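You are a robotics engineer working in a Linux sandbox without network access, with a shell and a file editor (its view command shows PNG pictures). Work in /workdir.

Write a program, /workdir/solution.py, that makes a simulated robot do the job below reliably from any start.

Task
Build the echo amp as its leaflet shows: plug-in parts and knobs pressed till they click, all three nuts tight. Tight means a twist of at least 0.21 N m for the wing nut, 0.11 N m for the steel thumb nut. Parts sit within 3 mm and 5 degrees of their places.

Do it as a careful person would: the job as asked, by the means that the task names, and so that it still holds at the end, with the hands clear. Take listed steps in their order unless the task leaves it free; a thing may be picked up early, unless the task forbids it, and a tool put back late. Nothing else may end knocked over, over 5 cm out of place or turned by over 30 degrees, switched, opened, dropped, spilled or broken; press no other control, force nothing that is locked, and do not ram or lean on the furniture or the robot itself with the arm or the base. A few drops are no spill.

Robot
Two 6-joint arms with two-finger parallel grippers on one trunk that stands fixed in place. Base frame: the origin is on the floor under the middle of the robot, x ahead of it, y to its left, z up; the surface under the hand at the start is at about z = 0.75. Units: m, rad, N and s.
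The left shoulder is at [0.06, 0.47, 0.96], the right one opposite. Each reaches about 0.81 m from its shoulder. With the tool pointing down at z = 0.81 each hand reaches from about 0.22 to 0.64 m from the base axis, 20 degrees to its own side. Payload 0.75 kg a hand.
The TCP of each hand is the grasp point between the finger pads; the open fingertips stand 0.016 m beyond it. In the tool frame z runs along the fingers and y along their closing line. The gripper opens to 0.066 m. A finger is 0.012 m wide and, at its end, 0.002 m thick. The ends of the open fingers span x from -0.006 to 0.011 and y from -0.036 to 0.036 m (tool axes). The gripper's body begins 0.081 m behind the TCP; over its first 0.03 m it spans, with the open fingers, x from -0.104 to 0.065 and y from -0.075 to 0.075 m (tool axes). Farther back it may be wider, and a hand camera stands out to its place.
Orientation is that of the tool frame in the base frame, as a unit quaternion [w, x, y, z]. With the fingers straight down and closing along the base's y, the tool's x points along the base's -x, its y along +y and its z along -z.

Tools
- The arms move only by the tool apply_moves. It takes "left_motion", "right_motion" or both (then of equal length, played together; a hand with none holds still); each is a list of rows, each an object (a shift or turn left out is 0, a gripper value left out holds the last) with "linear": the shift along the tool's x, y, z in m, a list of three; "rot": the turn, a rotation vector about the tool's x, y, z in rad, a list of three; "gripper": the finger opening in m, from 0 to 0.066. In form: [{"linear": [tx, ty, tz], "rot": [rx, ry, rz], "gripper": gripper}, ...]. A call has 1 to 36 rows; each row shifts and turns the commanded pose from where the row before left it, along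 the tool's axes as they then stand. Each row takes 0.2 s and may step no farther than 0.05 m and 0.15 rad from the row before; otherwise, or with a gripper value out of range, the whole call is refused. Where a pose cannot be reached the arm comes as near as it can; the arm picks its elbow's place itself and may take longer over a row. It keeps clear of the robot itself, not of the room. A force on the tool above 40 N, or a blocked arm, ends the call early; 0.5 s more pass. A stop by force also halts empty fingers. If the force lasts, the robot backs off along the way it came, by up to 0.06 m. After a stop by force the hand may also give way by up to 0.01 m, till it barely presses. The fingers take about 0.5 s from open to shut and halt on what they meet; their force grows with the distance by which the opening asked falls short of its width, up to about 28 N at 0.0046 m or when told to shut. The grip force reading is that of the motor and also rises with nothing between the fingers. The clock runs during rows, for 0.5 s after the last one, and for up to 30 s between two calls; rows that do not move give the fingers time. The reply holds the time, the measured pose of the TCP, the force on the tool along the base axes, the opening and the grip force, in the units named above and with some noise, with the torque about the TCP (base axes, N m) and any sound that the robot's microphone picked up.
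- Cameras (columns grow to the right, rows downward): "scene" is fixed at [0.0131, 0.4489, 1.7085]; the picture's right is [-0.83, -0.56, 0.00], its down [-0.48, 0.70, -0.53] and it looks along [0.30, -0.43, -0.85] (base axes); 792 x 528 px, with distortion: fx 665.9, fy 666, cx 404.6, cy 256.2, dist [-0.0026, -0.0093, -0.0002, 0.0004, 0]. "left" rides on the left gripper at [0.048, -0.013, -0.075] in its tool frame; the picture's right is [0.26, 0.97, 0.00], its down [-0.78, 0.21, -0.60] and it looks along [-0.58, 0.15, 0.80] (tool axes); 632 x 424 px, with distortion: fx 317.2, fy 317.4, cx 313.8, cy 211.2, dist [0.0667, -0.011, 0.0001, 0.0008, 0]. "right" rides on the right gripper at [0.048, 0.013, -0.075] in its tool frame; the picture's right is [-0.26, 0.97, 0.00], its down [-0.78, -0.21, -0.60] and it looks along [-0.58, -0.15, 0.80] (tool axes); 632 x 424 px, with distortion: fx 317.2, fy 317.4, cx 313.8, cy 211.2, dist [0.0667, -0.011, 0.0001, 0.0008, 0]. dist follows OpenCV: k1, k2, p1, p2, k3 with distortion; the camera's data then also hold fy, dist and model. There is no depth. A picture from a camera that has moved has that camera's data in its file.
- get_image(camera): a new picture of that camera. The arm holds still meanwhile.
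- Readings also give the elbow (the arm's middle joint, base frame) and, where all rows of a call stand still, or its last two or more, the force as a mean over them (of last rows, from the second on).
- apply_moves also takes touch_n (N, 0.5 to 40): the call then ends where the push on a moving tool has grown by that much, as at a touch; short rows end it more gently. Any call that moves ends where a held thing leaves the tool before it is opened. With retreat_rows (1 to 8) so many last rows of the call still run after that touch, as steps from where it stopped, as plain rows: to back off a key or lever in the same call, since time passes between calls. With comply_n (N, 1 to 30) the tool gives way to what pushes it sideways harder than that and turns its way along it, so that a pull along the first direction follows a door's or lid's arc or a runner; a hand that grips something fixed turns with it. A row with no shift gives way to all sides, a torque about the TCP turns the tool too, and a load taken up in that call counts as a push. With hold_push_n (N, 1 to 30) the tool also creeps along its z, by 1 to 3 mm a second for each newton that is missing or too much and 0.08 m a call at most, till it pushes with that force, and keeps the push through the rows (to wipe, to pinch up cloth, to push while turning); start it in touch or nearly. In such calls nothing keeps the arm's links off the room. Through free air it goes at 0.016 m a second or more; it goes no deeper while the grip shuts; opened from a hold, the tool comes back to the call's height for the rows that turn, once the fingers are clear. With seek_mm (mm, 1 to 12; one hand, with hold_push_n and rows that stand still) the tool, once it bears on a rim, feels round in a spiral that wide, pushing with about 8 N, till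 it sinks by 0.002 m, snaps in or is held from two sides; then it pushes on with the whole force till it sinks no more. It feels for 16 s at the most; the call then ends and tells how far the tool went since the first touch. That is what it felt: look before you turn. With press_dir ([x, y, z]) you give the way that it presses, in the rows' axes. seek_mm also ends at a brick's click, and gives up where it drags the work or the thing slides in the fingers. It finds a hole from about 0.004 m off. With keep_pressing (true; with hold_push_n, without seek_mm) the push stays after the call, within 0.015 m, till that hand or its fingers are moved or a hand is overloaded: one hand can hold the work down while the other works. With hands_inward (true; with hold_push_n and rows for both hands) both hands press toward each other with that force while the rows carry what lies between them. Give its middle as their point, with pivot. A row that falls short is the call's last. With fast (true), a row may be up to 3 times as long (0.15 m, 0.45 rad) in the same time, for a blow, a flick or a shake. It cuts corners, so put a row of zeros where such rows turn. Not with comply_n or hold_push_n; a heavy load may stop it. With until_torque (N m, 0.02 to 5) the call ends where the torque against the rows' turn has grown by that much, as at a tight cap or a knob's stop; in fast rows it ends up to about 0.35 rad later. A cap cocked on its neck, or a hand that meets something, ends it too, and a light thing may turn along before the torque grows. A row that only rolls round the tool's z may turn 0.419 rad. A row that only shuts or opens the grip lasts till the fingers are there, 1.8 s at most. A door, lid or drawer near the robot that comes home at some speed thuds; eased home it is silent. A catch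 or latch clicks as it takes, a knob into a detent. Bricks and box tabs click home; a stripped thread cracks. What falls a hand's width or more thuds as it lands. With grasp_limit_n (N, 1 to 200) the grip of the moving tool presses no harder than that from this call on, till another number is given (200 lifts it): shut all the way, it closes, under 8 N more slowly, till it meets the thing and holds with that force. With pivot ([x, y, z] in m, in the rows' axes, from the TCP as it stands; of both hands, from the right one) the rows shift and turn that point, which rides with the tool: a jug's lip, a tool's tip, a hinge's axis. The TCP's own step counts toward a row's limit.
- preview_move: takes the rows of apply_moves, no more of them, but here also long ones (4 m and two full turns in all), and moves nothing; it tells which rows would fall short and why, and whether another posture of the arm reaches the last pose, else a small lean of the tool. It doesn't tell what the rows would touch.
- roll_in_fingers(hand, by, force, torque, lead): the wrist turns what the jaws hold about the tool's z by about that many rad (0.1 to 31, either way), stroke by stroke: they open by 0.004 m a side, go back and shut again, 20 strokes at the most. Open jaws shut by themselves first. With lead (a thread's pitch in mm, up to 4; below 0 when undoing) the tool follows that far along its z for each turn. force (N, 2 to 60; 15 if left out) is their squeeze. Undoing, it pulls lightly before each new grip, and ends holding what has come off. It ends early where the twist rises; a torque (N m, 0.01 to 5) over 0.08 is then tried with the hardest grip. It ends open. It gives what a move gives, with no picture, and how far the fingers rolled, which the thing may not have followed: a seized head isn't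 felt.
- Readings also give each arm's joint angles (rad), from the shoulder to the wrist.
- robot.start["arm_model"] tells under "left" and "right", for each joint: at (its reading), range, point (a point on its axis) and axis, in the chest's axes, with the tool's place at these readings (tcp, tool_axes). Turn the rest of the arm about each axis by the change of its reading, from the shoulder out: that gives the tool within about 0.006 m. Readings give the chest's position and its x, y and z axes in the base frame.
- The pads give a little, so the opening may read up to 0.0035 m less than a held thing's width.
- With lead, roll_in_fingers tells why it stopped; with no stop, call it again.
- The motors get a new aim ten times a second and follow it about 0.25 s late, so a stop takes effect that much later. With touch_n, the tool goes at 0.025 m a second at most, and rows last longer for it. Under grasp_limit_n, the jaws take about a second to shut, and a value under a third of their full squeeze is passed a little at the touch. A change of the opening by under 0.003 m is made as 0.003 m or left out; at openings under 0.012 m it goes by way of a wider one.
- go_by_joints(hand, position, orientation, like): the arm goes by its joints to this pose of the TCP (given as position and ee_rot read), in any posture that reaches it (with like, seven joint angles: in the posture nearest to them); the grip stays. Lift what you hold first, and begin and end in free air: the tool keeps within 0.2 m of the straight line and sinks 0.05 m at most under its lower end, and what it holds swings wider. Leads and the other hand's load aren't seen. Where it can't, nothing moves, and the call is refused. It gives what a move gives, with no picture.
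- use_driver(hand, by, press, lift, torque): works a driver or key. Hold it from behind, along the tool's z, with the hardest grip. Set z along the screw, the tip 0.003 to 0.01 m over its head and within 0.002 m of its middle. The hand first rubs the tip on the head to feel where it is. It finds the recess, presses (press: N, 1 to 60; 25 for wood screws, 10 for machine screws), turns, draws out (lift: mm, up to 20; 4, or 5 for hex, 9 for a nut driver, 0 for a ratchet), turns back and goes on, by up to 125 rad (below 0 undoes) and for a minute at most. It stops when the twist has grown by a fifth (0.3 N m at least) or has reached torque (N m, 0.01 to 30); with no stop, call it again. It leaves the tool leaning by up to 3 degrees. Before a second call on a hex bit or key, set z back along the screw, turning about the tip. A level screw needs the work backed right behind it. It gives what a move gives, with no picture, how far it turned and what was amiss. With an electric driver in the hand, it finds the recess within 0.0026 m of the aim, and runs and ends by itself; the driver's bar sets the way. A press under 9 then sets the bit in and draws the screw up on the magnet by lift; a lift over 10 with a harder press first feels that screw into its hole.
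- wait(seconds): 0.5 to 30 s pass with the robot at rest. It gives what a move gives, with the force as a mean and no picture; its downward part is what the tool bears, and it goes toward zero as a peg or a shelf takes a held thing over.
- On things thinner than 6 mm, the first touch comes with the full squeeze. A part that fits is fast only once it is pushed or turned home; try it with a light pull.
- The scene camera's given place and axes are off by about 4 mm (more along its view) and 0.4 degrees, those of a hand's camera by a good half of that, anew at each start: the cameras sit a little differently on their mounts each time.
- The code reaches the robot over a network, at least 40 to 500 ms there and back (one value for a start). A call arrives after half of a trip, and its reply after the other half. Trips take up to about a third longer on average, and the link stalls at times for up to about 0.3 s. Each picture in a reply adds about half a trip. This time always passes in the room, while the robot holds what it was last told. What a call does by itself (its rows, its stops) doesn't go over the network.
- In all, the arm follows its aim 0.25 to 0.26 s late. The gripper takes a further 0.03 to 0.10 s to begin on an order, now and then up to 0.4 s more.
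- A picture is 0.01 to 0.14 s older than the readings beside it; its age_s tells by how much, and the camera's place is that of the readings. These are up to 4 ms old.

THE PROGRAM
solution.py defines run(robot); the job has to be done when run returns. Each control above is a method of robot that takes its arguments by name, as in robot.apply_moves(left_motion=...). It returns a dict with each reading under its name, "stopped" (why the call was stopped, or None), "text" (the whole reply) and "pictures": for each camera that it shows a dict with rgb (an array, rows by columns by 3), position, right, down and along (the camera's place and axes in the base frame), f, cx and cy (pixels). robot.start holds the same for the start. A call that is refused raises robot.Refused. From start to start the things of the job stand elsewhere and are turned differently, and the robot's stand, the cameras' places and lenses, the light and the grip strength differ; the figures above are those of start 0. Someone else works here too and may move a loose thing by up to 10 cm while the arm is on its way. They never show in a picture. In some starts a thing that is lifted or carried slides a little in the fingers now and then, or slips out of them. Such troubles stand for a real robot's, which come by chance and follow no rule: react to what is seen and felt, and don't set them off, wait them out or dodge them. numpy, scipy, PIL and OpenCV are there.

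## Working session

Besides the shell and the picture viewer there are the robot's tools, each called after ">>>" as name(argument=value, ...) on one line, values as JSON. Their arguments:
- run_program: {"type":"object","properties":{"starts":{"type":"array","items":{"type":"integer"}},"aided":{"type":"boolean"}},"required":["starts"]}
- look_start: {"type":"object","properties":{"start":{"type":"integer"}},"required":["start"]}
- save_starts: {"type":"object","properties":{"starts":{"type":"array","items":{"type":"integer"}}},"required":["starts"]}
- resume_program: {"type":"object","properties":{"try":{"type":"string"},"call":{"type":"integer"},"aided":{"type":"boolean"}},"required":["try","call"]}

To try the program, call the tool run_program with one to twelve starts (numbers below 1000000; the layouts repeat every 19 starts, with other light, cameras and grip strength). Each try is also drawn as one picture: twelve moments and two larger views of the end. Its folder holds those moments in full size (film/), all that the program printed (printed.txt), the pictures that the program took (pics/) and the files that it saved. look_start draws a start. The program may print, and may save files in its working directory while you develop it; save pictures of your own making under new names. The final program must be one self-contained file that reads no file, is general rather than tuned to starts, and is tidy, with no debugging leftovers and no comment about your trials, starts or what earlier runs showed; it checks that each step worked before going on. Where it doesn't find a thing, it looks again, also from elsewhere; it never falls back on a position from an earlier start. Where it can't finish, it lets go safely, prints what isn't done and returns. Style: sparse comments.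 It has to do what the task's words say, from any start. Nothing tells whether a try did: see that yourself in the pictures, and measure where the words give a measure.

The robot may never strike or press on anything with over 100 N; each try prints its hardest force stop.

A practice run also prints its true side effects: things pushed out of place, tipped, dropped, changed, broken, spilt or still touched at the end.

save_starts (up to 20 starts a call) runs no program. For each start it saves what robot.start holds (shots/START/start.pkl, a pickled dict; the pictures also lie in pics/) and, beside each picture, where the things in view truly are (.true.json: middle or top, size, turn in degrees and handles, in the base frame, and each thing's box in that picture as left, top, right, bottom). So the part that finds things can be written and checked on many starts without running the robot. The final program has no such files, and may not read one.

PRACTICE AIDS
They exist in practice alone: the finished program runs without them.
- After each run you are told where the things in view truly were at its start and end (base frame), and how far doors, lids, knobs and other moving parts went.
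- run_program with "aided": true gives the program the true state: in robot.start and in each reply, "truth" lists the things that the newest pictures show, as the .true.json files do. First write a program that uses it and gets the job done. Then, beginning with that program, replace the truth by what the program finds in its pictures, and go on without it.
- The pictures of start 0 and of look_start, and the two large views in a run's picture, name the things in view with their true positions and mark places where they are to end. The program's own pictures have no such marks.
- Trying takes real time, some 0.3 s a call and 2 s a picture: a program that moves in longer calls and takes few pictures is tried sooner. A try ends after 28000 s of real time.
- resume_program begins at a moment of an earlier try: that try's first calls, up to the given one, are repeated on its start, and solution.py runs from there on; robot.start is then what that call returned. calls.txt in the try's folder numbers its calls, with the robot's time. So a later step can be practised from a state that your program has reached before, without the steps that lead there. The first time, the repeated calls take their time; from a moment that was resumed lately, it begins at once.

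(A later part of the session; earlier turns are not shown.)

```bash
cd /workdir/dev; cat src/p1_geom.py src/p2_parts.py
```

```text
"""Builds the echo amp. Lengths are in mm, angles in rad, poses are 4 x 4 matrices."""
import itertools
from collections import namedtuple
from contextlib import suppress
from operator import itemgetter

import cv2
import numpy as np
from scipy.linalg import block_diag
from scipy.spatial import ConvexHull
from scipy.spatial.transform import Rotation

DEG = np.pi / 180
X, Y, Z = 0, 1, 2
UP = np.array([0.0, 0.0, 1.0])
TABLE_Z, TABLE_EDGE = 750.0, 265.0
HANDS = ("left", "right")
first = itemgetter(0)


class Failed(Exception):
    """A step did not work out."""


class Stopped(Failed):
    """The robot ended a move early."""


# ---------------------------------------------------------------- geometry

def norm(v):
    return np.sqrt((np.asarray(v, float) ** 2).sum(-1))


def unit(v):
    v = np.asarray(v, float)
    return v / np.maximum(norm(v), 1e-12)[..., None]


def wrap(angle, period=2 * np.pi):
    return (angle + period / 2) % period - period / 2


def turn(vector):
    return cv2.Rodrigues(np.asarray(vector, float))[0]


def turn_vector(R):
    return Rotation.from_matrix(R).as_rotvec()


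def about(axis, angle):
    angle = np.asarray(angle, float)
    i, j = (axis + 1) % 3, (axis + 2) % 3
    R = np.zeros(angle.shape + (3, 3))
    R[..., axis, axis] = 1
    R[..., i, i] = R[..., j, j] = np.cos(angle)
    R[..., j, i], R[..., i, j] = np.sin(angle), -np.sin(angle)
    return R


def skew(v):
    return np.array([[0, -v[2], v[1]], [v[2], 0, -v[0]], [-v[1], v[0], 0]])


def pose(p=(0, 0, 0), R=np.eye(3)):
    T = np.zeros(np.broadcast_shapes(np.shape(p)[:-1], np.shape(R)[:-2]) + (4, 4))
    T[..., :3, :3], T[..., :3, 3], T[..., 3, 3] = R, p, 1
    return T


def spin(angle):
    return pose(R=about(Z, angle))


def inverse(T):
    return pose(-T[:3, :3].T @ T[:3, 3], T[:3, :3].T)


def apply(T, points):
    return np.asarray(points, float) @ T[:3, :3].T + T[:3, 3]


def placed(poses, points):
    """The points as each of the poses puts them."""
    return points @ np.swapaxes(poses[:, :3, :3], 1, 2) + poses[:, None, :3, 3]


def shifted(T, shift):
    return pose(T[..., :3, 3] + shift, T[..., :3, :3])


def raised(T, height):
    return shifted(T, height * UP)


def nudged(T, twist):
    """T shifted by twist[:3] and turned about its own origin by twist[3:], both in outer axes."""
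    return pose(T[:3, 3] + twist[:3], turn(twist[3:]) @ T[:3, :3])


def twist_between(A, B):
    return np.r_[B[:3, 3] - A[:3, 3], turn_vector(B[:3, :3] @ A[:3, :3].T)]


def lever(origin, point):
    """Maps a twist about origin to the same twist about point."""
    A = np.eye(6)
    A[:3, 3:] = -skew(np.asarray(point) - origin)
    return A


def spread(shift, angle):
    """Covariance of a twist from deviations in mm and degrees."""
    return np.diag(np.r_[np.ones(3) * shift, np.ones(3) * angle * DEG] ** 2)


def yaw_of(T):
    return np.arctan2(T[1, 0], T[0, 0])


def tilt_of(T):
    return np.arccos(np.clip(T[..., 2, 2], -1, 1))


class Shape:
    """A body made of convex solids, with sample points on its edges."""

    PLANES = 8

    def __init__(self, step):
        self.step = step
        self.solids, self.hulls, self.edges, self.drums = [], [], [], []

    def count(self, length):
        return max(1, int(round(length / self.step)))

    def line(self, a, b):
        a, b = np.array(a, float), np.array(b, float)
        n = self.count(norm(b - a))
        share = (np.arange(n)[:, None] + 0.7) / (n + 0.4)
        self.edges.append(np.c_[a + share * (b - a), np.tile(unit(b - a), (n, 1))])

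    def circle(self, x, y, z, r):
        a = np.linspace(0, 2 * np.pi, max(10, self.count(2 * np.pi * r)), endpoint=False)
        c, s = np.cos(a), np.sin(a)
        self.edges.append(np.c_[x + r * c, y + r * s, z + 0 * a, -s, c, 0 * a])

    def add(self, planes, corners, colour, drum=(0, 0, 1e4, 0)):
        planes = np.array(planes, float)
        planes = planes[np.arange(self.PLANES) % len(planes)]
        corners = np.array(corners, float)
        self.solids.append((planes, drum, colour, corners.min(0), corners.max(0)))
        self.hulls.append(corners)

    def box(self, x, y, width, depth, z0, z1, colour, edges=True):
        low, high = (x - width / 2, y - depth / 2, z0), (x + width / 2, y + depth / 2, z1)
        planes = np.r_[np.c_[np.eye(3), high], -np.c_[np.eye(3), low]]
        corners = np.array(list(itertools.product(*zip(low, high))))
        self.add(planes, corners, colour)
        for i, bit in itertools.product(range(8), (1, 2, 4)):
            if edges and not i & bit and (z1 - z0 > 0.5 or i & 1):
                self.line(corners[i], corners[i | bit])

    def drum(self, x, y, r, z0, z1, colour, bore=0, rims=(0, 1), sides=True):
        corners = [(x + r * np.cos(a), y + r * np.sin(a), z) for a in np.arange(12) * np.pi / 6 for z in (z0, z1)]
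        self.add([(0, 0, 1, z1), (0, 0, -1, -z0)], corners, colour, (x, y, r, bore))
        for end in rims:
            self.circle(x, y, (z0, z1)[end], r)
        if bore:
            self.circle(x, y, z1, bore)
        if sides:
            n = self.count(z1 - z0)
            self.drums += [(x, y, z0 + (k + 0.7) / (n + 0.4) * (z1 - z0), r) for k in range(n)]

    def spot(self, x, y, r, z, colour):
        self.drum(x, y, r, z, z + 0.02, colour, rims=(1,), sides=False)

    def frame(self, x, y, width, depth, wall, z0, z1, colour):
        for s in (-1, 1):
            self.box(x + s * (width - wall) / 2, y, wall, depth, z0, z1, colour, False)
            self.box(x, y + s * (depth - wall) / 2, width, wall, z0, z1, colour, False)
        for inset, z in itertools.product((0, wall), (z0, z1)):
            ring = [(x + i * (width / 2 - inset), y + j * (depth / 2 - inset), z)
                    for i, j in ((-1, -1), (1, -1), (1, 1), (-1, 1))]
            for k in range(4):
                self.line(ring[k - 1], ring[k])
                if z == z0 and not inset:
                    self.line(ring[k], (*ring[k][:2], z1))

    def wedge(self, corners, colour):
        planes = np.unique(ConvexHull(corners).equations.round(6), axis=0)
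        self.add(planes * (1, 1, 1, -1), corners, colour)

    def done(self):
        planes, drums, colours, low, high = (np.array(a, float) for a in zip(*self.solids))
        self.planes, self.tubes, self.colours = planes, drums, colours
        self.centres, self.radii = (low + high) / 2, norm(high - low) / 2
        largest = ((high - low) * np.roll(high - low, 1, 1)).sum(1).argmax()
        self.colour, self.heart = colours[largest], self.centres[largest]
        self.low, self.high = low.min(0), high.max(0)
        self.middle, self.radius = (self.low + self.high) / 2, norm(self.high - self.low) / 2
        self.edges = np.vstack(self.edges) if self.edges else np.zeros((0, 6))
        self.points = self.edges[::len(self.edges) // 150 + 1, :3]
        self.drums = np.array(self.drums, float).reshape(-1, 4)
        return self

    def footprint(self, margin=0.0, count=2):
        """Points round the rectangle that the upright body stands in."""
        xs, ys = (np.linspace(self.low[k] - margin, self.high[k] + margin, count) for k in (X, Y))
        return np.array([(x, y, 0) for x in xs for y in ys if x in xs[[0, -1]] or y in ys[[0, -1]]])

    def outline(self, eye):
        """Edge points and their tangents, with the drums' silhouettes as seen from eye."""
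        rows = [self.edges]
        to_eye = eye[:2] - self.drums[:, :2]
        bearing = np.arctan2(to_eye[:, 1], to_eye[:, 0])
        half = np.arccos(np.minimum(self.drums[:, 3] / np.maximum(norm(to_eye), 1e-6), 1))
        for a in (bearing - half, bearing + half):
            points = self.drums[:, :3] + self.drums[:, 3:] * np.c_[np.cos(a), np.sin(a), 0 * a]
            rows.append(np.c_[points, np.tile(UP, (len(a), 1))])
        rows = np.vstack(rows)
        return rows[:, :3], rows[:, 3:]

    def cast(self, eye, rays):
        """First hits of unit rays: which rays, how far, on which solid, with which normal."""
        offset = self.centres - eye
        along = rays @ offset.T
        i, j = np.nonzero((offset ** 2).sum(1) - along ** 2 < self.radii ** 2)
        d, planes, rows = rays[i], self.planes[j], np.arange(len(i))
        rate = np.einsum("pkc,pc->pk", planes[..., :3], d) + 1e-12
        t = (self.planes[..., 3] - self.planes[..., :3] @ eye)[j] / rate
        entries = np.where(rate < 0, t, -np.inf)
        face = entries.argmax(1)
        enter, leave = entries[rows, face], np.where(rate > 0, t, np.inf).min(1)
        normal = planes[rows, face, :3]
        start, flat = eye[:2] - self.tubes[j, :2], d[:, :2]
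        a, b = (flat ** 2).sum(1) + 1e-12, (start * flat).sum(1)
        base = b * b - a * (start ** 2).sum(1)
        outer, inner = (np.sqrt(np.maximum(base + a * self.tubes[j, k] ** 2, 0)) for k in (2, 3))
        on_side = (-b - outer) / a > enter
        enter, leave = np.maximum(enter, (-b - outer) / a), np.minimum(leave, (-b + outer) / a)
        in_bore = np.abs(enter * a + b) < inner
        enter = np.where(in_bore, (-b + inner) / a, enter)
        radial = unit(np.c_[start + enter[:, None] * flat, 0 * a])
        normal = np.where(in_bore[:, None], -radial, np.where(on_side[:, None], radial, normal))
        hit = np.nonzero((enter < leave) & (enter > 0))[0]
        hit = hit[np.lexsort((enter[hit], i[hit]))]
        hit = hit[np.diff(i[hit], prepend=-1) > 0]
        return i[hit], enter[hit], j[hit], normal[hit]


# ---------------------------------------------------------------- the kit

# Colours are red, green, blue and the finish: 1 mirrors its surroundings, -1 is rounded and shows no creases.
BENCH = (215, 202, 172, 0)
BLACK = (45, 44, 44, 0)
SLATE = (66, 66, 70, 0)
WHITE = (235, 230, 222, 0)
STEEL = (175, 175, 172, 1)
PLATE = (150, 155, 160, 1)
SILVER = (190, 192, 190, 1)
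BORE = (75, 70, 55, 0)
BRASS = (190, 140, 45, 0)
COPPER = (190, 95, 35, -1)
GREEN = (52, 105, 67, 0)
POT = (55, 125, 92, 0)
BLUE = (60, 110, 210, 0)
NAVY = (52, 66, 125, 0)
RED = (205, 60, 52, 0)
BROWN = (185, 125, 60, 0)
ORANGE = (250, 160, 60, 0)
YELLOW = (225, 200, 50, 0)

POST = (-62, 30)
STUDS = [(-88, -16), (88, -16)]
SHAFTS = [(x, -46) for x in (-57, -19, 19, 57)]
SOCKETS = {"sink": (2, 18, 44.6, 18.6, BLACK), "relay": (41, 14, 19.6, 23.5, BLACK),
           "blue": (-12, -10, 11.5, 30.5, BLUE), "red": (14, -10, 11.5, 30.5, RED),
           "fuse": (39, -10, 23.6, 9.7, WHITE)}
CAP_SOCKETS = [(-40, 13), (-40, -11)]


def chassis_shape():
    s = Shape(3.0)
    s.box(0, 0, 207, 138.6, 6.6, 7, PLATE)
    s.frame(0, 0, 200, 132, 2.4, 7, 13.1, PLATE)
    s.step = 1.5
    for i, j in itertools.product((-1, 0, 1), (-1, 1)):
        s.drum(34 + 53 * i, 30 + 22 * j, 4, 7, 17.1, WHITE)
    for i in (-1, 1):
        s.drum(34 + 53 * i, 8, 1.85, 17.1, 21.5, WHITE, rims=())
        s.drum(71 * i, -40, 1.85, 30, 34, WHITE, rims=())
    for i in (-1, 0, 1):
        s.box(71 * i, -46, 7.9, 23.9, 7, 30, WHITE)
    for x, y in STUDS:
        s.drum(x, y, 3.8, 7, 59.6, BRASS)
        s.drum(x, y, 2.45, 59.6, 72, STEEL, rims=())
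    s.drum(*POST, 8.05, 7, 25, BLACK, rims=(0,))
    s.drum(*POST, 4.5, 25, 31, BLACK, rims=(), sides=False)
    s.drum(*POST, 2.85, 31, 53, STEEL, rims=())
    return s.done()


def main_shape():
    s = Shape(2.0)
    s.box(0, 0, 116, 55.8, 0, 1.6, GREEN)
    for i in (-1, 1):
        s.spot(53 * i, -22, 2.2, 1.6, SILVER)
    for x, y in CAP_SOCKETS:
        s.drum(x, y, 10.55, 1.6, 6.25, BLACK, bore=8.25)
    for x, y, width, depth, colour in SOCKETS.values():
        s.frame(x, y, width, depth, 1.95, 1.6, 6.25, colour)
    return s.done()


def tone_shape():
    s = Shape(2.0)
    s.box(0, 0, 152, 26, 0, 1.6, BROWN)
    for i in (-1, 1):
        s.spot(71 * i, 6, 2.25, 1.6, SILVER)
    for x, _ in SHAFTS:
        s.box(x, 0, 13.5, 13.5, 1.6, 11.4, POT)
        s.drum(x, 0, 3, 11.4, 45, STEEL)
    s.box(0, 9.4, 14, 5, 1.6, 7.6, WHITE)
    return s.done()


def hood_shape():
    s = Shape(2.0)
    s.box(0, 0, 205, 137.2, 0, 54, NAVY)
    s.step = 1.5
    for x, y in SHAFTS:
        s.spot(x, y, 4.7, 54, (12, 12, 14, 1))
    for x, y in STUDS:
        s.spot(x, y, 3.55, 54, (12, 12, 14, 1))
    for i in (-1, 1):
        s.drum(42 * i, 6, 4.6, 54, 76, STEEL, rims=(0,))
    s.box(0, 6, 84, 9.2, 79.5, 88.5, STEEL, False)
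    return s.done()


def ring_shape():
    s = Shape(2.0)
    s.drum(0, 0, 28, 7, 18, YELLOW)
    s.drum(0, 0, 27.9, 7.1, 21, COPPER, rims=(), sides=False)
    s.drum(0, 0, 27.1, 2.6, 24.2, COPPER, rims=(1,), sides=False)
    s.drum(0, 0, 21, 0, 26, COPPER, rims=(), sides=False)
    return s.done()


def disc_shape():
    s = Shape(1.5)
    s.drum(0, 0, 23, 0, 2, STEEL, rims=(1,), sides=False)
    s.drum(0, 0, 8, 2, 8.7, STEEL)
    s.spot(0, 0, 3.45, 8.7, BORE)
    return s.done()


def wing_shape():
    s = Shape(1.2)
    s.drum(0, 0, 6.5, 0, 9, STEEL)
    s.spot(0, 0, 3.2, 9, BORE)
    for i in (-1, 1):
        s.box(11 * i, 0, 10, 2.4, 3, 13, STEEL)
    return s.done()


def nut_shape():
    s = Shape(1.2)
    s.drum(0, 0, 6.95, 0, 10, STEEL)
    s.spot(0, 0, 2.8, 10, BORE)
    return s.done()


def knob_shape():
    s = Shape(1.2)
    s.drum(0, 0, 9.5, 0, 14.8, BLACK)
    s.drum(0, 0, 8.6, 14.8, 16, BLACK, rims=(), sides=False)
    s.spot(0, 0, 7.55, 16, SILVER)
    return s.done()


def cap_shape():
    s = Shape(1.2)
    s.drum(0, 0, 7.9, 0.4, 25.3, NAVY)
    s.drum(0, 0, 6.9, 0, 25.95, NAVY, rims=(), sides=False)
    s.spot(0, 0, 6.0, 26, SILVER)
    return s.done()


def relay_shape():
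    s = Shape(1.2)
    s.box(0, 0, 15, 18.8, 0, 16.8, ORANGE)
    return s.done()


def fuse_shape():
    s = Shape(1.2)
    s.box(0, 0, 18.8, 4.8, 0, 17, YELLOW)
    for i in (-1, 1):
        s.box(5 * i, 0, 3.2, 1.7, 17, 17.05, SILVER)
    return s.done()


def sink_shape():
    s = Shape(2.0)
    s.box(0, 0, 40, 2.9, 0, 32, STEEL)
    for x in np.linspace(-19.4, 19.4, 9):
        s.box(x, 0, 1.26, 14, 0, 32, STEEL)
    return s.done()


def module_shape(colour, chip):
    s = Shape(1.2)
    s.box(0, 0, 7.2, 25.4, 0, 7.7, BLACK)
    s.box(0, 0, 1.6, 26, 7.7, 30.5, colour)
    s.box(0, 0, 5.4, 12, 15, 26, chip)
    return s.done()


def rack_shape():
    s = Shape(2.0)
    s.box(0, 0, 46, 46, -4, 0, SLATE)
    s.frame(0, 0, 15, 34, 3, 0, 4, SLATE)
    return s.done()


# A finger's cross sections from its tip back: z, x from and to, and its inner and outer face.
FINGER = [(16, -1.3, 7.5, 0, 2), (-15, -12.5, 15, 3, 15.1), (-45, -26, 29, 3, 27), (-78, -26, 29, 0, 30)]


def finger_shape(side, margin):
    s = Shape(1.5)
    rings = [[(x, side * u, z + margin) for x in (x0 - margin, x1 + margin) for u in (inner, outer + margin)]
             for z, x0, x1, inner, outer in FINGER]
    for near, far in zip(rings, rings[1:]):
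        s.wedge(near + far, BLACK)
    for k in (0, 3):
        s.line(rings[0][k], rings[1][k])
    s.line(rings[0][0], rings[0][2])
    return s.done()


TIP = 16.0
PINCH = np.array([3.0, 0.0, 11.0])
DOWN = np.diag([-1.0, 1.0, -1.0])
YAWS = spin(np.arange(24) * np.pi / 12)
MAKESHIFT = 5.0
LEANS = (0, 8, -8, 16, -16, 24, -24, 32, -32, 40, -40, 48, -48)


Pinch = namedtuple("Pinch", "point heading width fine cant slack", defaults=(0, 0, 9))
Grip = namedtuple("Grip", "T width fine slack")


class Kind:
    """A sort of part. The perch is the height of its stand; the badge holds silver points of its top, and plain points."""

    def __init__(self, name, shape, turns, pinches, lies=False, weight=0.0, ahead=3.0, perch=0.0, badge=None):
        self.name, self.shape, self.weight, self.perch, self.badge = name, shape, weight, perch, badge
        self.turns = spin(np.arange(turns) * 2 * np.pi / turns)
        self.rests = [np.eye(4)] + ([pose((0, 0, shape.high[Y]), about(X, np.pi / 2))] if lies else [])
        self.poses = np.concatenate([YAWS[:24 // turns]] + [YAWS @ rest for rest in self.rests[1:]])
        self.poses = shifted(self.poses, self.poses[:, :3, :3] @ shape.middle * (-1, -1, 0))
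        self.flip, self.grips = pose(shape.high * UP, about(X, np.pi)), []

        def add(rest, pinch, flips=(0, 180), leans=LEANS):
            for flip, lean in itertools.product(flips, leans):
                R = about(Z, (pinch.heading + flip - 90) * DEG) @ DOWN @ about(X, pinch.cant * DEG) @ about(Y, lean * DEG)
                T = pose(apply(rest, pinch.point) - R @ (ahead, 0, PINCH[Z]), R)
                T = raised(T, max(0.8 - perch - apply(T, [(-2, 0, TIP), (8, 0, TIP)])[:, Z].min(), 0))
                self.grips.append(Grip(inverse(rest) @ T, pinch.width, pinch.fine, pinch.slack))

        for pinch in pinches:
            add(self.rests[0], pinch, (0, 180)[:1 + turns % 2], LEANS[:9 if lies else None])
        for rest in self.rests[1:]:
            width, _, length = shape.high - shape.low
            add(rest, pinches[0])
            for pinch in pinches:
                add(self.flip, pinch._replace(point=apply(self.flip, pinch.point)), (0,), LEANS[:5])
            add(rest, Pinch(shape.middle, 90, length, 1), leans=LEANS[:1 if turns > 2 else None])
            for side in (-1, 1):
                add(rest, Pinch(shape.middle, side * np.arctan2(length, width) / DEG, np.hypot(width, length), MAKESHIFT))
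        self.tools, self.widths, self.fines, _ = (np.array(column) for column in zip(*self.grips))

    def resting(self, T):
        """The nearest pose in which the part rests."""
        rest = spin(yaw_of(T)) @ max(self.rests, key=lambda rest: rest[Z, :3] @ T[Z, :3])
        return shifted(rest, (*(apply(T, self.shape.middle) - apply(rest, self.shape.middle))[:2], TABLE_Z + self.perch))


CHASSIS = Kind("chassis", chassis_shape(), 1, [Pinch((0, -46, 22), 0, 8), Pinch((0, -46, 22), 90, 24, 1.5)])
RING = Kind("ring transformer", ring_shape(), 24, [Pinch((0, 0, 13), 0, 56)], weight=2.0)
DISC = Kind("clamp disc", disc_shape(), 24, [Pinch((0, 0, 7.8), 0, 16)])
WING = Kind("wing nut", wing_shape(), 2, [Pinch((0, 0, 8), 90, 13), Pinch((0, 0, 9), 0, 32, 2)]
            + [Pinch((0, 0, 8), 90 + off, 13, MAKESHIFT + abs(off) / 20) for off in (-42, -25, 25, 42)], ahead=1.0)
TONE = Kind("tone board", tone_shape(), 1, [Pinch((x, 0, 8), 90, 13.5) for x in (-19, 19)], perch=1.0)
MAIN = Kind("main board", main_shape(), 1, [Pinch((14, 0, 2.5), 90, 56), Pinch((1, -20, 7.9), 0, 37.5, 4, slack=4.5)]
            + [Pinch((14, 0, -0.4), 90, 56, 0.5, cant) for cant in (-8, 8)], perch=11.0)
CAP = Kind("capacitor", cap_shape(), 24, [Pinch((0, 0, 17), 0, 16)], lies=True,
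           badge=([(x, y, 26) for x in (-2, 2) for y in (-2, 2)], [(x, 7, z) for x in (-3, 3) for z in (6, 20)]))
RELAY = Kind("relay", relay_shape(), 2, [Pinch((0, 0, 12), 0, 15), Pinch((0, 0, 12), 90, 19)]
             + [Pinch((0, 0, 10), heading, 24, MAKESHIFT) for heading in (-51, 51)])
FUSE = Kind("fuse", fuse_shape(), 2, [Pinch((0, 0, 12), 0, 19), Pinch((0, 0, 12), 90, 5)], lies=True,
            badge=([(x, 0, 17) for x in (-5.6, -4.4, 4.4, 5.6)], [(x, 0, 17) for x in (-1.5, -0.5, 0.5, 1.5)]))
SINK = Kind("heat sink", sink_shape(), 2, [Pinch((0, 0, 21), 0, 40), Pinch((0, 0, 24), 90, 14)], lies=True)
MODULE_PINCHES = [Pinch((0, 0, 22), 0, 5), Pinch((0, 0, 24), 90, 24)]
BLUE_MODULE = Kind("blue module", module_shape(BLUE, BLACK), 2, MODULE_PINCHES, perch=4.0)
RED_MODULE = Kind("red module", module_shape(RED, SILVER), 2, MODULE_PINCHES, perch=4.0)
RACK = rack_shape()
HOOD = Kind("hood", hood_shape(), 1, [Pinch((0, 6, 83), 90, 9)], weight=2.5)
NUT = Kind("thumb nut", nut_shape(), 24, [Pinch((0, 0, 6.5), 0, 14)], ahead=1.0)
KNOB = Kind("knob", knob_shape(), 24, [Pinch((0, 0, 9), 0, 19)])
# In the order in which they are looked for.
KIT = {HOOD: 1, MAIN: 1, TONE: 1, RING: 1, SINK: 1, DISC: 1, BLUE_MODULE: 1, RED_MODULE: 1, RELAY: 1, CAP: 2, FUSE: 1,
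       KNOB: 4, WING: 1, NUT: 2}
```

```bash
cd /workdir/dev; cat src/p3_vision.py src/p4_filter.py
```

```text
# ---------------------------------------------------------------- seeing

# Stresses differences of hue over those of brightness, which shadows make too.
HUES = np.float32(np.eye(3) - 0.67 * np.outer(unit(BENCH[:3]), unit(BENCH[:3])))


def shade(rgb):
    """Two hues and the brightness of colours, as logarithms against the table's."""
    logs = np.log((np.asarray(rgb, np.float32)[..., :3] + 14) / (np.float32(BENCH[:3]) + 14))
    return logs @ np.float32([[1, 0, 1 / 3], [-1, -1, 1 / 3], [0, 1, 1 / 3]])


def strangeness(shades):
    """From 0 for bare table, lit or in shadow, to 1 for anything else."""
    light = np.maximum(shades[..., 2] - 0.15, 0) / 0.08 + np.maximum(-0.55 - shades[..., 2], 0) / 0.2
    return 1 - np.exp(-(((shades[..., 0] / 0.04) ** 2 + (shades[..., 1] / 0.06) ** 2) ** 2 + light ** 2))


def likeness(shades, colour):
    """How well shades of a picture pass for a colour."""
    colour = np.asarray(colour, np.float32)
    own, mirrors = shade(colour), colour[..., 3] > 0
    hue = np.where(mirrors, 0.16, 0.13 + 0.3 * np.hypot(own[..., 0], own[..., 1]))
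    off = shades - own
    light = np.where(mirrors, np.where(off[..., 2] > 0, 0.2, 1.1), 0.65)
    return np.exp(-(off[..., 0] ** 2 + off[..., 1] ** 2) / hue ** 2 - (off[..., 2] / light) ** 2)


def pixel_grid(columns, rows):
    return np.stack(np.meshgrid(columns, rows), -1).astype(np.float32)


class Lens:
    def __init__(self, picture):
        self.focal = np.array([picture["f"], picture.get("fy", picture["f"])], float)
        self.centre = np.array([picture["cx"], picture["cy"]], float)
        self.dist = np.array(picture.get("dist", np.zeros(5)), float)
        self.size = np.array(picture["rgb"].shape[1::-1])

    def bend(self, n):
        k1, k2, p1, p2, k3 = self.dist
        x, y = n[..., 0], n[..., 1]
        r2 = np.minimum(x * x + y * y, 3.0)
        gain = 1 + r2 * (k1 + r2 * (k2 + r2 * k3))
        return np.stack([x * gain + 2 * p1 * x * y + p2 * (r2 + 2 * x * x),
                         y * gain + 2 * p2 * x * y + p1 * (r2 + 2 * y * y)], -1)

    def project(self, points):
        return self.bend(points[..., :2] / np.maximum(points[..., 2:], 1.0)) * self.focal + self.centre

    def rays(self, pixels):
        target = (np.asarray(pixels, float) - self.centre) / self.focal
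        n = target
        for _ in range(4):
            n = n + target - self.bend(n)
        return unit(np.concatenate([n, np.ones_like(n[..., :1])], -1))

    def inside(self, pixels, margin=2):
        return ((pixels > margin) & (pixels < self.size - 1 - margin)).all(-1)


def sample(image, pixels):
    pixels = np.asarray(pixels, np.float32)
    return cv2.remap(image, pixels[..., 0], pixels[..., 1], cv2.INTER_LINEAR, borderMode=cv2.BORDER_CONSTANT)


class Fit:
    """A pose found in a picture, with what the picture alone tells about it."""

    def __init__(self, T, info=None, pull=None, share=0.0, count=0):
        self.T, self.share, self.count = T, share, count
        self.info = np.zeros((6, 6)) if info is None else info
        self.pull = np.zeros(6) if pull is None else pull


class View:
    """A picture, the pose of its camera and the bodies (shape, pose) of the hand that took it."""

    def __init__(self, picture, camera, own=(), gain=(1, 1, 1)):
        self.lens, self.camera, self.own = Lens(picture), camera, list(own)
        self.rgb = np.ascontiguousarray(picture["rgb"], np.uint8)
        self.gain = self.balance(np.float32(gain))
        self.slopes = [cv2.Scharr(self.rgb, cv2.CV_16S, dx, 1 - dx) for dx in (1, 0)]

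    def balance(self, gain):
        """The gains that give the table its known colour."""
        pixels = pixel_grid(*(np.arange(4, size, 8) for size in self.lens.size))
        x, y, _ = self.on_level(pixels, TABLE_Z).T
        colours = self.rgb[4::8, 4::8][((x > TABLE_EDGE) & (x < 560) & (y > -540) & (y < 430)).T]
        for tolerance in (0.14, 0.06, 0.03):
            shades = shade(colours * gain)
            bare = (norm(shades[:, :2]) < tolerance) & (shades[:, 2] > -0.6)
            if bare.sum() > 200:
                gain = gain * np.float32(BENCH[:3] / np.median(colours[bare] * gain, axis=0))
        return gain

    def shades(self, pixels):
        return shade(sample(self.rgb, pixels) * self.gain)

    def project(self, points):
        return self.lens.project(apply(inverse(self.camera), points))

    def rays(self, pixels):
        return self.lens.rays(pixels) @ self.camera[:3, :3].T

    def on_level(self, pixels, z):
        rays, eye = self.rays(pixels), self.camera[:3, 3]
        return eye + rays * (z - eye[2]) / np.minimum(rays[..., 2:], -1e-3)

    def shows(self, point, radius=0.0):
        local = apply(inverse(self.camera), point)
        return local[Z] > 20 and self.lens.inside(self.lens.project(local), -radius * self.lens.focal[0] / local[Z])

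    def hand_bodies(self):
        return [(shape, self.camera @ T) for shape, T in self.own]

    def cover(self, bodies):
        """Marks the pixels that these bodies or the hand cover."""
        mask = np.zeros(self.lens.size[::-1], np.uint8)
        for shape, T in list(bodies) + self.hand_bodies():
            for hull in shape.hulls if self.shows(apply(T, shape.middle), 1.7 * shape.radius) else ():
                cv2.fillConvexPoly(mask, cv2.convexHull(self.project(apply(T, hull)).round().astype(np.int32)), 1)
        return mask

    def render(self, rays, bodies):
        """Along each ray: the distance, the index of the body (-1 for the table) and its colour."""
        eye = self.camera[:3, 3]
        depth, index = np.full(len(rays), 1e5), np.full(len(rays), -1)
        colour = np.tile(np.array(BENCH, float), (len(rays), 1))
        for k, (shape, T) in enumerate(bodies):
            offset = apply(T, shape.middle) - eye
            near = np.nonzero(offset @ offset - (rays @ offset) ** 2 < shape.radius ** 2)[0]
            if len(near):
                i, t, solid, normal = shape.cast(apply(inverse(T), eye), rays[near] @ T[:3, :3])
                front = t < depth[near[i]]
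                i = near[i[front]]
                depth[i], index[i], colour[i] = t[front], k, shape.colours[solid[front]]
                colour[i, :3] *= np.where(colour[i, 3] < 0, 0.9, 0.76 + 0.24 * normal[front] @ T[2, :3])[:, None]
        return depth, index, colour

    def normals(self, points, tangents):
        pixels = self.project(points)
        step = self.project(points + 0.1 * tangents) - pixels
        return pixels, unit(step[:, ::-1] * (1, -1)), 10 * norm(step)

    def edges(self, shape, T, others, most=700):
        """The shape's visible edge points with the step in colour that is expected across them."""
        eye = self.camera[:3, 3]
        local, tangents = shape.outline(apply(inverse(T), eye))
        points = apply(T, local)
        pixels, normals, scale = self.normals(points, tangents @ T[:3, :3].T)
        lot = np.arange(len(points)) * 0.6180339887 % 1
        ahead = (points - eye) @ self.camera[:3, 2] > 20
        keep = np.nonzero(ahead & self.lens.inside(pixels) & (lot < scale * shape.step / 2.5))[0]
        bodies = [(shape, T)] + list(others) + self.hand_bodies()
        depth = self.render(unit(points[keep] - eye), bodies)[0]
        keep = keep[depth > norm(points[keep] - eye) - 0.6]
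        keep = keep[np.argsort(lot[keep])[:most]]
        sides = pixels[keep] + normals[keep] * np.array([1.0, -1.0])[:, None, None]
        depth, index, colour = self.render(self.rays(sides.reshape(-1, 2)), bodies)
        depth, index, colour = depth.reshape(2, -1), index.reshape(2, -1), colour.reshape(2, -1, 4)
        step = colour[0, :, :3] - colour[1, :, :3]
        floor = (index < 0).any(0) & (self.on_level(pixels[keep], TABLE_Z)[:, X] < TABLE_EDGE)
        vague = floor | (colour[..., 3].max(0) > 0) | ((index > len(others)).any(0) & (norm(step) < 110))
        hidden = ((index > 0) & (depth < norm(points[keep] - eye) - 2)).any(0)
        good = (norm(step) > 8) & ~hidden
        sure = np.where(vague | (norm(step) < 45), 0, norm(step) / (norm(step @ HUES) ** 2 + 1))[:, None] * (step @ HUES)
        self.kept = keep[good]
        return local[keep[good]], tangents[keep[good]], sure[good]

    def response(self, pixels, normals, sure):
        """Strength of the expected edge at pixels (edges by places by 2)."""
        slope = sum(sample(s, pixels) * n[:, None, None] for s, n in zip(self.slopes, normals.T.astype(np.float32)))
        slope *= self.gain / 32
        hues = slope @ HUES
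        size, hue_size = (np.sqrt(np.einsum("npc,npc->np", s, s)) for s in (slope, hues))
        signed = np.einsum("npc,nc->np", hues, sure.astype(np.float32))
        return np.where(sure.any(1)[:, None], np.maximum(1.4 * signed - 0.4 * hue_size * norm(sure)[:, None], 0), size)

    def best_shift(self, pixels, normals, sure, reach):
        """The shift in the picture, within reach pixels, under which the edges match best."""
        pick = np.arange(0, len(pixels), max(1, len(pixels) // 110))
        pixels, normals, sure = pixels[pick], normals[pick], sure[pick]
        steps = np.arange(-reach, reach + 0.1, 1.5 if reach < 25 else 2.0)
        shifts = np.stack(np.meshgrid(steps, steps), -1).reshape(-1, 2)
        shifts = shifts[norm(shifts) <= reach]
        spots = pixels[:, None] + shifts
        strength = self.response(spots, normals, sure)
        across = self.response(spots, normals[:, ::-1] * (1, -1), 0 * sure)
        strength = np.maximum(strength - 0.6 * across, 0)
        score = (strength / (strength + 8)).mean(0) * (1 - 0.1 * (norm(shifts) / reach) ** 2)
        return shifts[score.argmax()], score.max()

    def jacobian(self, points, origin):
        """How pixels move under a twist about origin."""
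        local = apply(inverse(self.camera), points)
        n = local[:, :2] / local[:, 2:]
        axes = self.camera[:3, :3].T
        scale = self.lens.focal * (1 + 2 * self.lens.dist[0] * (n ** 2).sum(1, keepdims=True)) / local[:, 2:]
        by_shift = (axes[:2] - n[..., None] * axes[2]) * scale[..., None]
        return np.concatenate([by_shift, np.cross((points - origin)[:, None], by_shift)], 2)

    def track(self, shape, prior, cov, others=(), reach=0, start=None):
        """Fits the shape's edges to the picture; cov is the covariance of a twist away from prior."""
        T = prior if start is None else start
        stiffness = np.linalg.inv(cov + spread(0.01, 0.005))
        fit = Fit(T)
        for radius in ([0] if reach else []) + ([8.0] if reach > 12 and shape.radius > 50 else []) + [4.0, 2.5, 1.6]:
            if radius != 1.6:
                local, tangents, sure = self.edges(shape, T, others, 700 if radius == 2.5 else 300)
            if len(local) < 8:
                return Fit(T)
            points = apply(T, local)
            pixels, normals, _ = self.normals(points, tangents @ T[:3, :3].T)
            J = self.jacobian(points, T[:3, 3])
            away = twist_between(prior, T)
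            if not radius:
                shift, _ = self.best_shift(pixels, normals, sure, reach)
                J = J.reshape(-1, 6) / np.sqrt(len(local))
                want = np.tile(shift, len(local)) / np.sqrt(len(local))
                T = nudged(T, np.linalg.solve(J.T @ J + stiffness, J.T @ want - stiffness @ away))
                continue
            J = np.einsum("nc,ncj->nj", normals, J)
            offsets = np.arange(-radius - 0.5, radius + 0.6, 0.5)
            strength = self.response(pixels[:, None] + offsets[:, None] * normals[:, None], normals, sure)
            left, mid, right = strength[:, :-2], strength[:, 1:-1], strength[:, 2:]
            peaks = np.where((mid >= left) & (mid > right), mid / (mid + 8), 0)
            places = offsets[1:-1] + 0.25 * (right - left) / np.maximum(2 * mid - left - right, 1e-3)
            twist, rows = np.zeros(6), np.arange(len(local))
            for width in np.linspace(radius, 0.35 * radius, 5):
                miss = places - (J @ twist)[:, None]
                merit = peaks ** 2 / (1 + (miss / width) ** 2) ** 2
                best = merit.argmax(1)
                weight, found = 2 * merit[rows, best], np.where(peaks[rows, best] > 0, places[rows, best], 0)
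                info, pull = J.T @ (J * weight[:, None]), J.T @ (weight * found)
                twist = np.linalg.solve(info + stiffness, pull - stiffness @ away)
            T = nudged(T, twist)
            matched = (np.abs(found - J @ twist) < 1.0) & (peaks[rows, best] > 0.3)
            share = np.average(matched, weights=np.where(sure.any(1), 1, 0.4))
            fit = Fit(T, info, pull - info @ twist, share, int(matched.sum()))
            fit.debug = (self.kept, pixels + normals * found[:, None], normals, weight, matched)
        return fit


# ---------------------------------------------------------------- knowing where things are

class Filter:
    """One Kalman filter over the errors of the arms and the poses of all things."""

    def __init__(self):
        self.cov, self.frames = np.zeros((0, 0)), []

    def add(self, frame, cov):
        start = len(self.cov)
        self.cov = block_diag(self.cov, cov)
        self.frames.append(frame)
        return slice(start, len(self.cov))

    def doubt(self, H):
        return H @ self.cov @ H.T

    def update(self, H, info, pull):
        """Takes in a measurement of H @ state, given as information matrix and vector."""
        cross = self.cov @ H.T
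        gain = cross @ np.linalg.inv(np.eye(len(H)) + info @ H @ cross)
        self.cov = self.cov - gain @ info @ cross.T
        self.cov = (self.cov + self.cov.T) / 2
        step = gain @ pull
        for frame in self.frames:
            frame.correct(step[frame.slot])

    def remap(self, slot, rows, noise):
        """The state in slot becomes rows @ state, plus noise."""
        F = np.eye(len(self.cov))
        F[slot] = rows
        self.cov = F @ self.cov @ F.T
        self.cov[slot, slot] += noise


class Frame:
    """A pose that rides on a parent frame, or stands in the room."""

    def __init__(self, kalman, parent, local, cov):
        self.kalman, self.parent, self.local = kalman, parent, local
        self.slot = kalman.add(self, cov)

    @property
    def T(self):
        return self.parent.T @ self.local if self.parent else self.local

    @property
    def place(self):
        return self.T[:3, 3]

    def axes(self):
        return np.kron(np.eye(2), self.parent.T[:3, :3] if self.parent else np.eye(3))

    def jacobian(self):
        J = np.zeros((6, len(self.kalman.cov)))
        if self.parent:
            J = lever(self.parent.place, self.place) @ self.parent.jacobian()
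        J[:, self.slot] += self.axes()
        return J

    def against(self, other, point=None):
        """How the state moves this frame as seen from the other: a twist about point, in room axes."""
        point = self.place if point is None else point
        J = lever(self.place, point) @ self.jacobian()
        return J - lever(other.place, point) @ other.jacobian() if other else J

    def correct(self, step):
        self.local = nudged(self.local, step)

    def attach(self, parent):
        rows, T = self.against(parent), self.T
        self.parent, self.local = parent, inverse(parent.T) @ T if parent else T
        self.kalman.remap(self.slot, self.axes().T @ rows, 0)

    def reset(self, parent, local, cov):
        self.parent, self.local = parent, local
        self.kalman.remap(self.slot, 0, cov)

    def loosen(self, cov):
        """Adds doubt, given in room axes."""
        self.kalman.cov[self.slot, self.slot] += self.axes().T @ cov @ self.axes()
```

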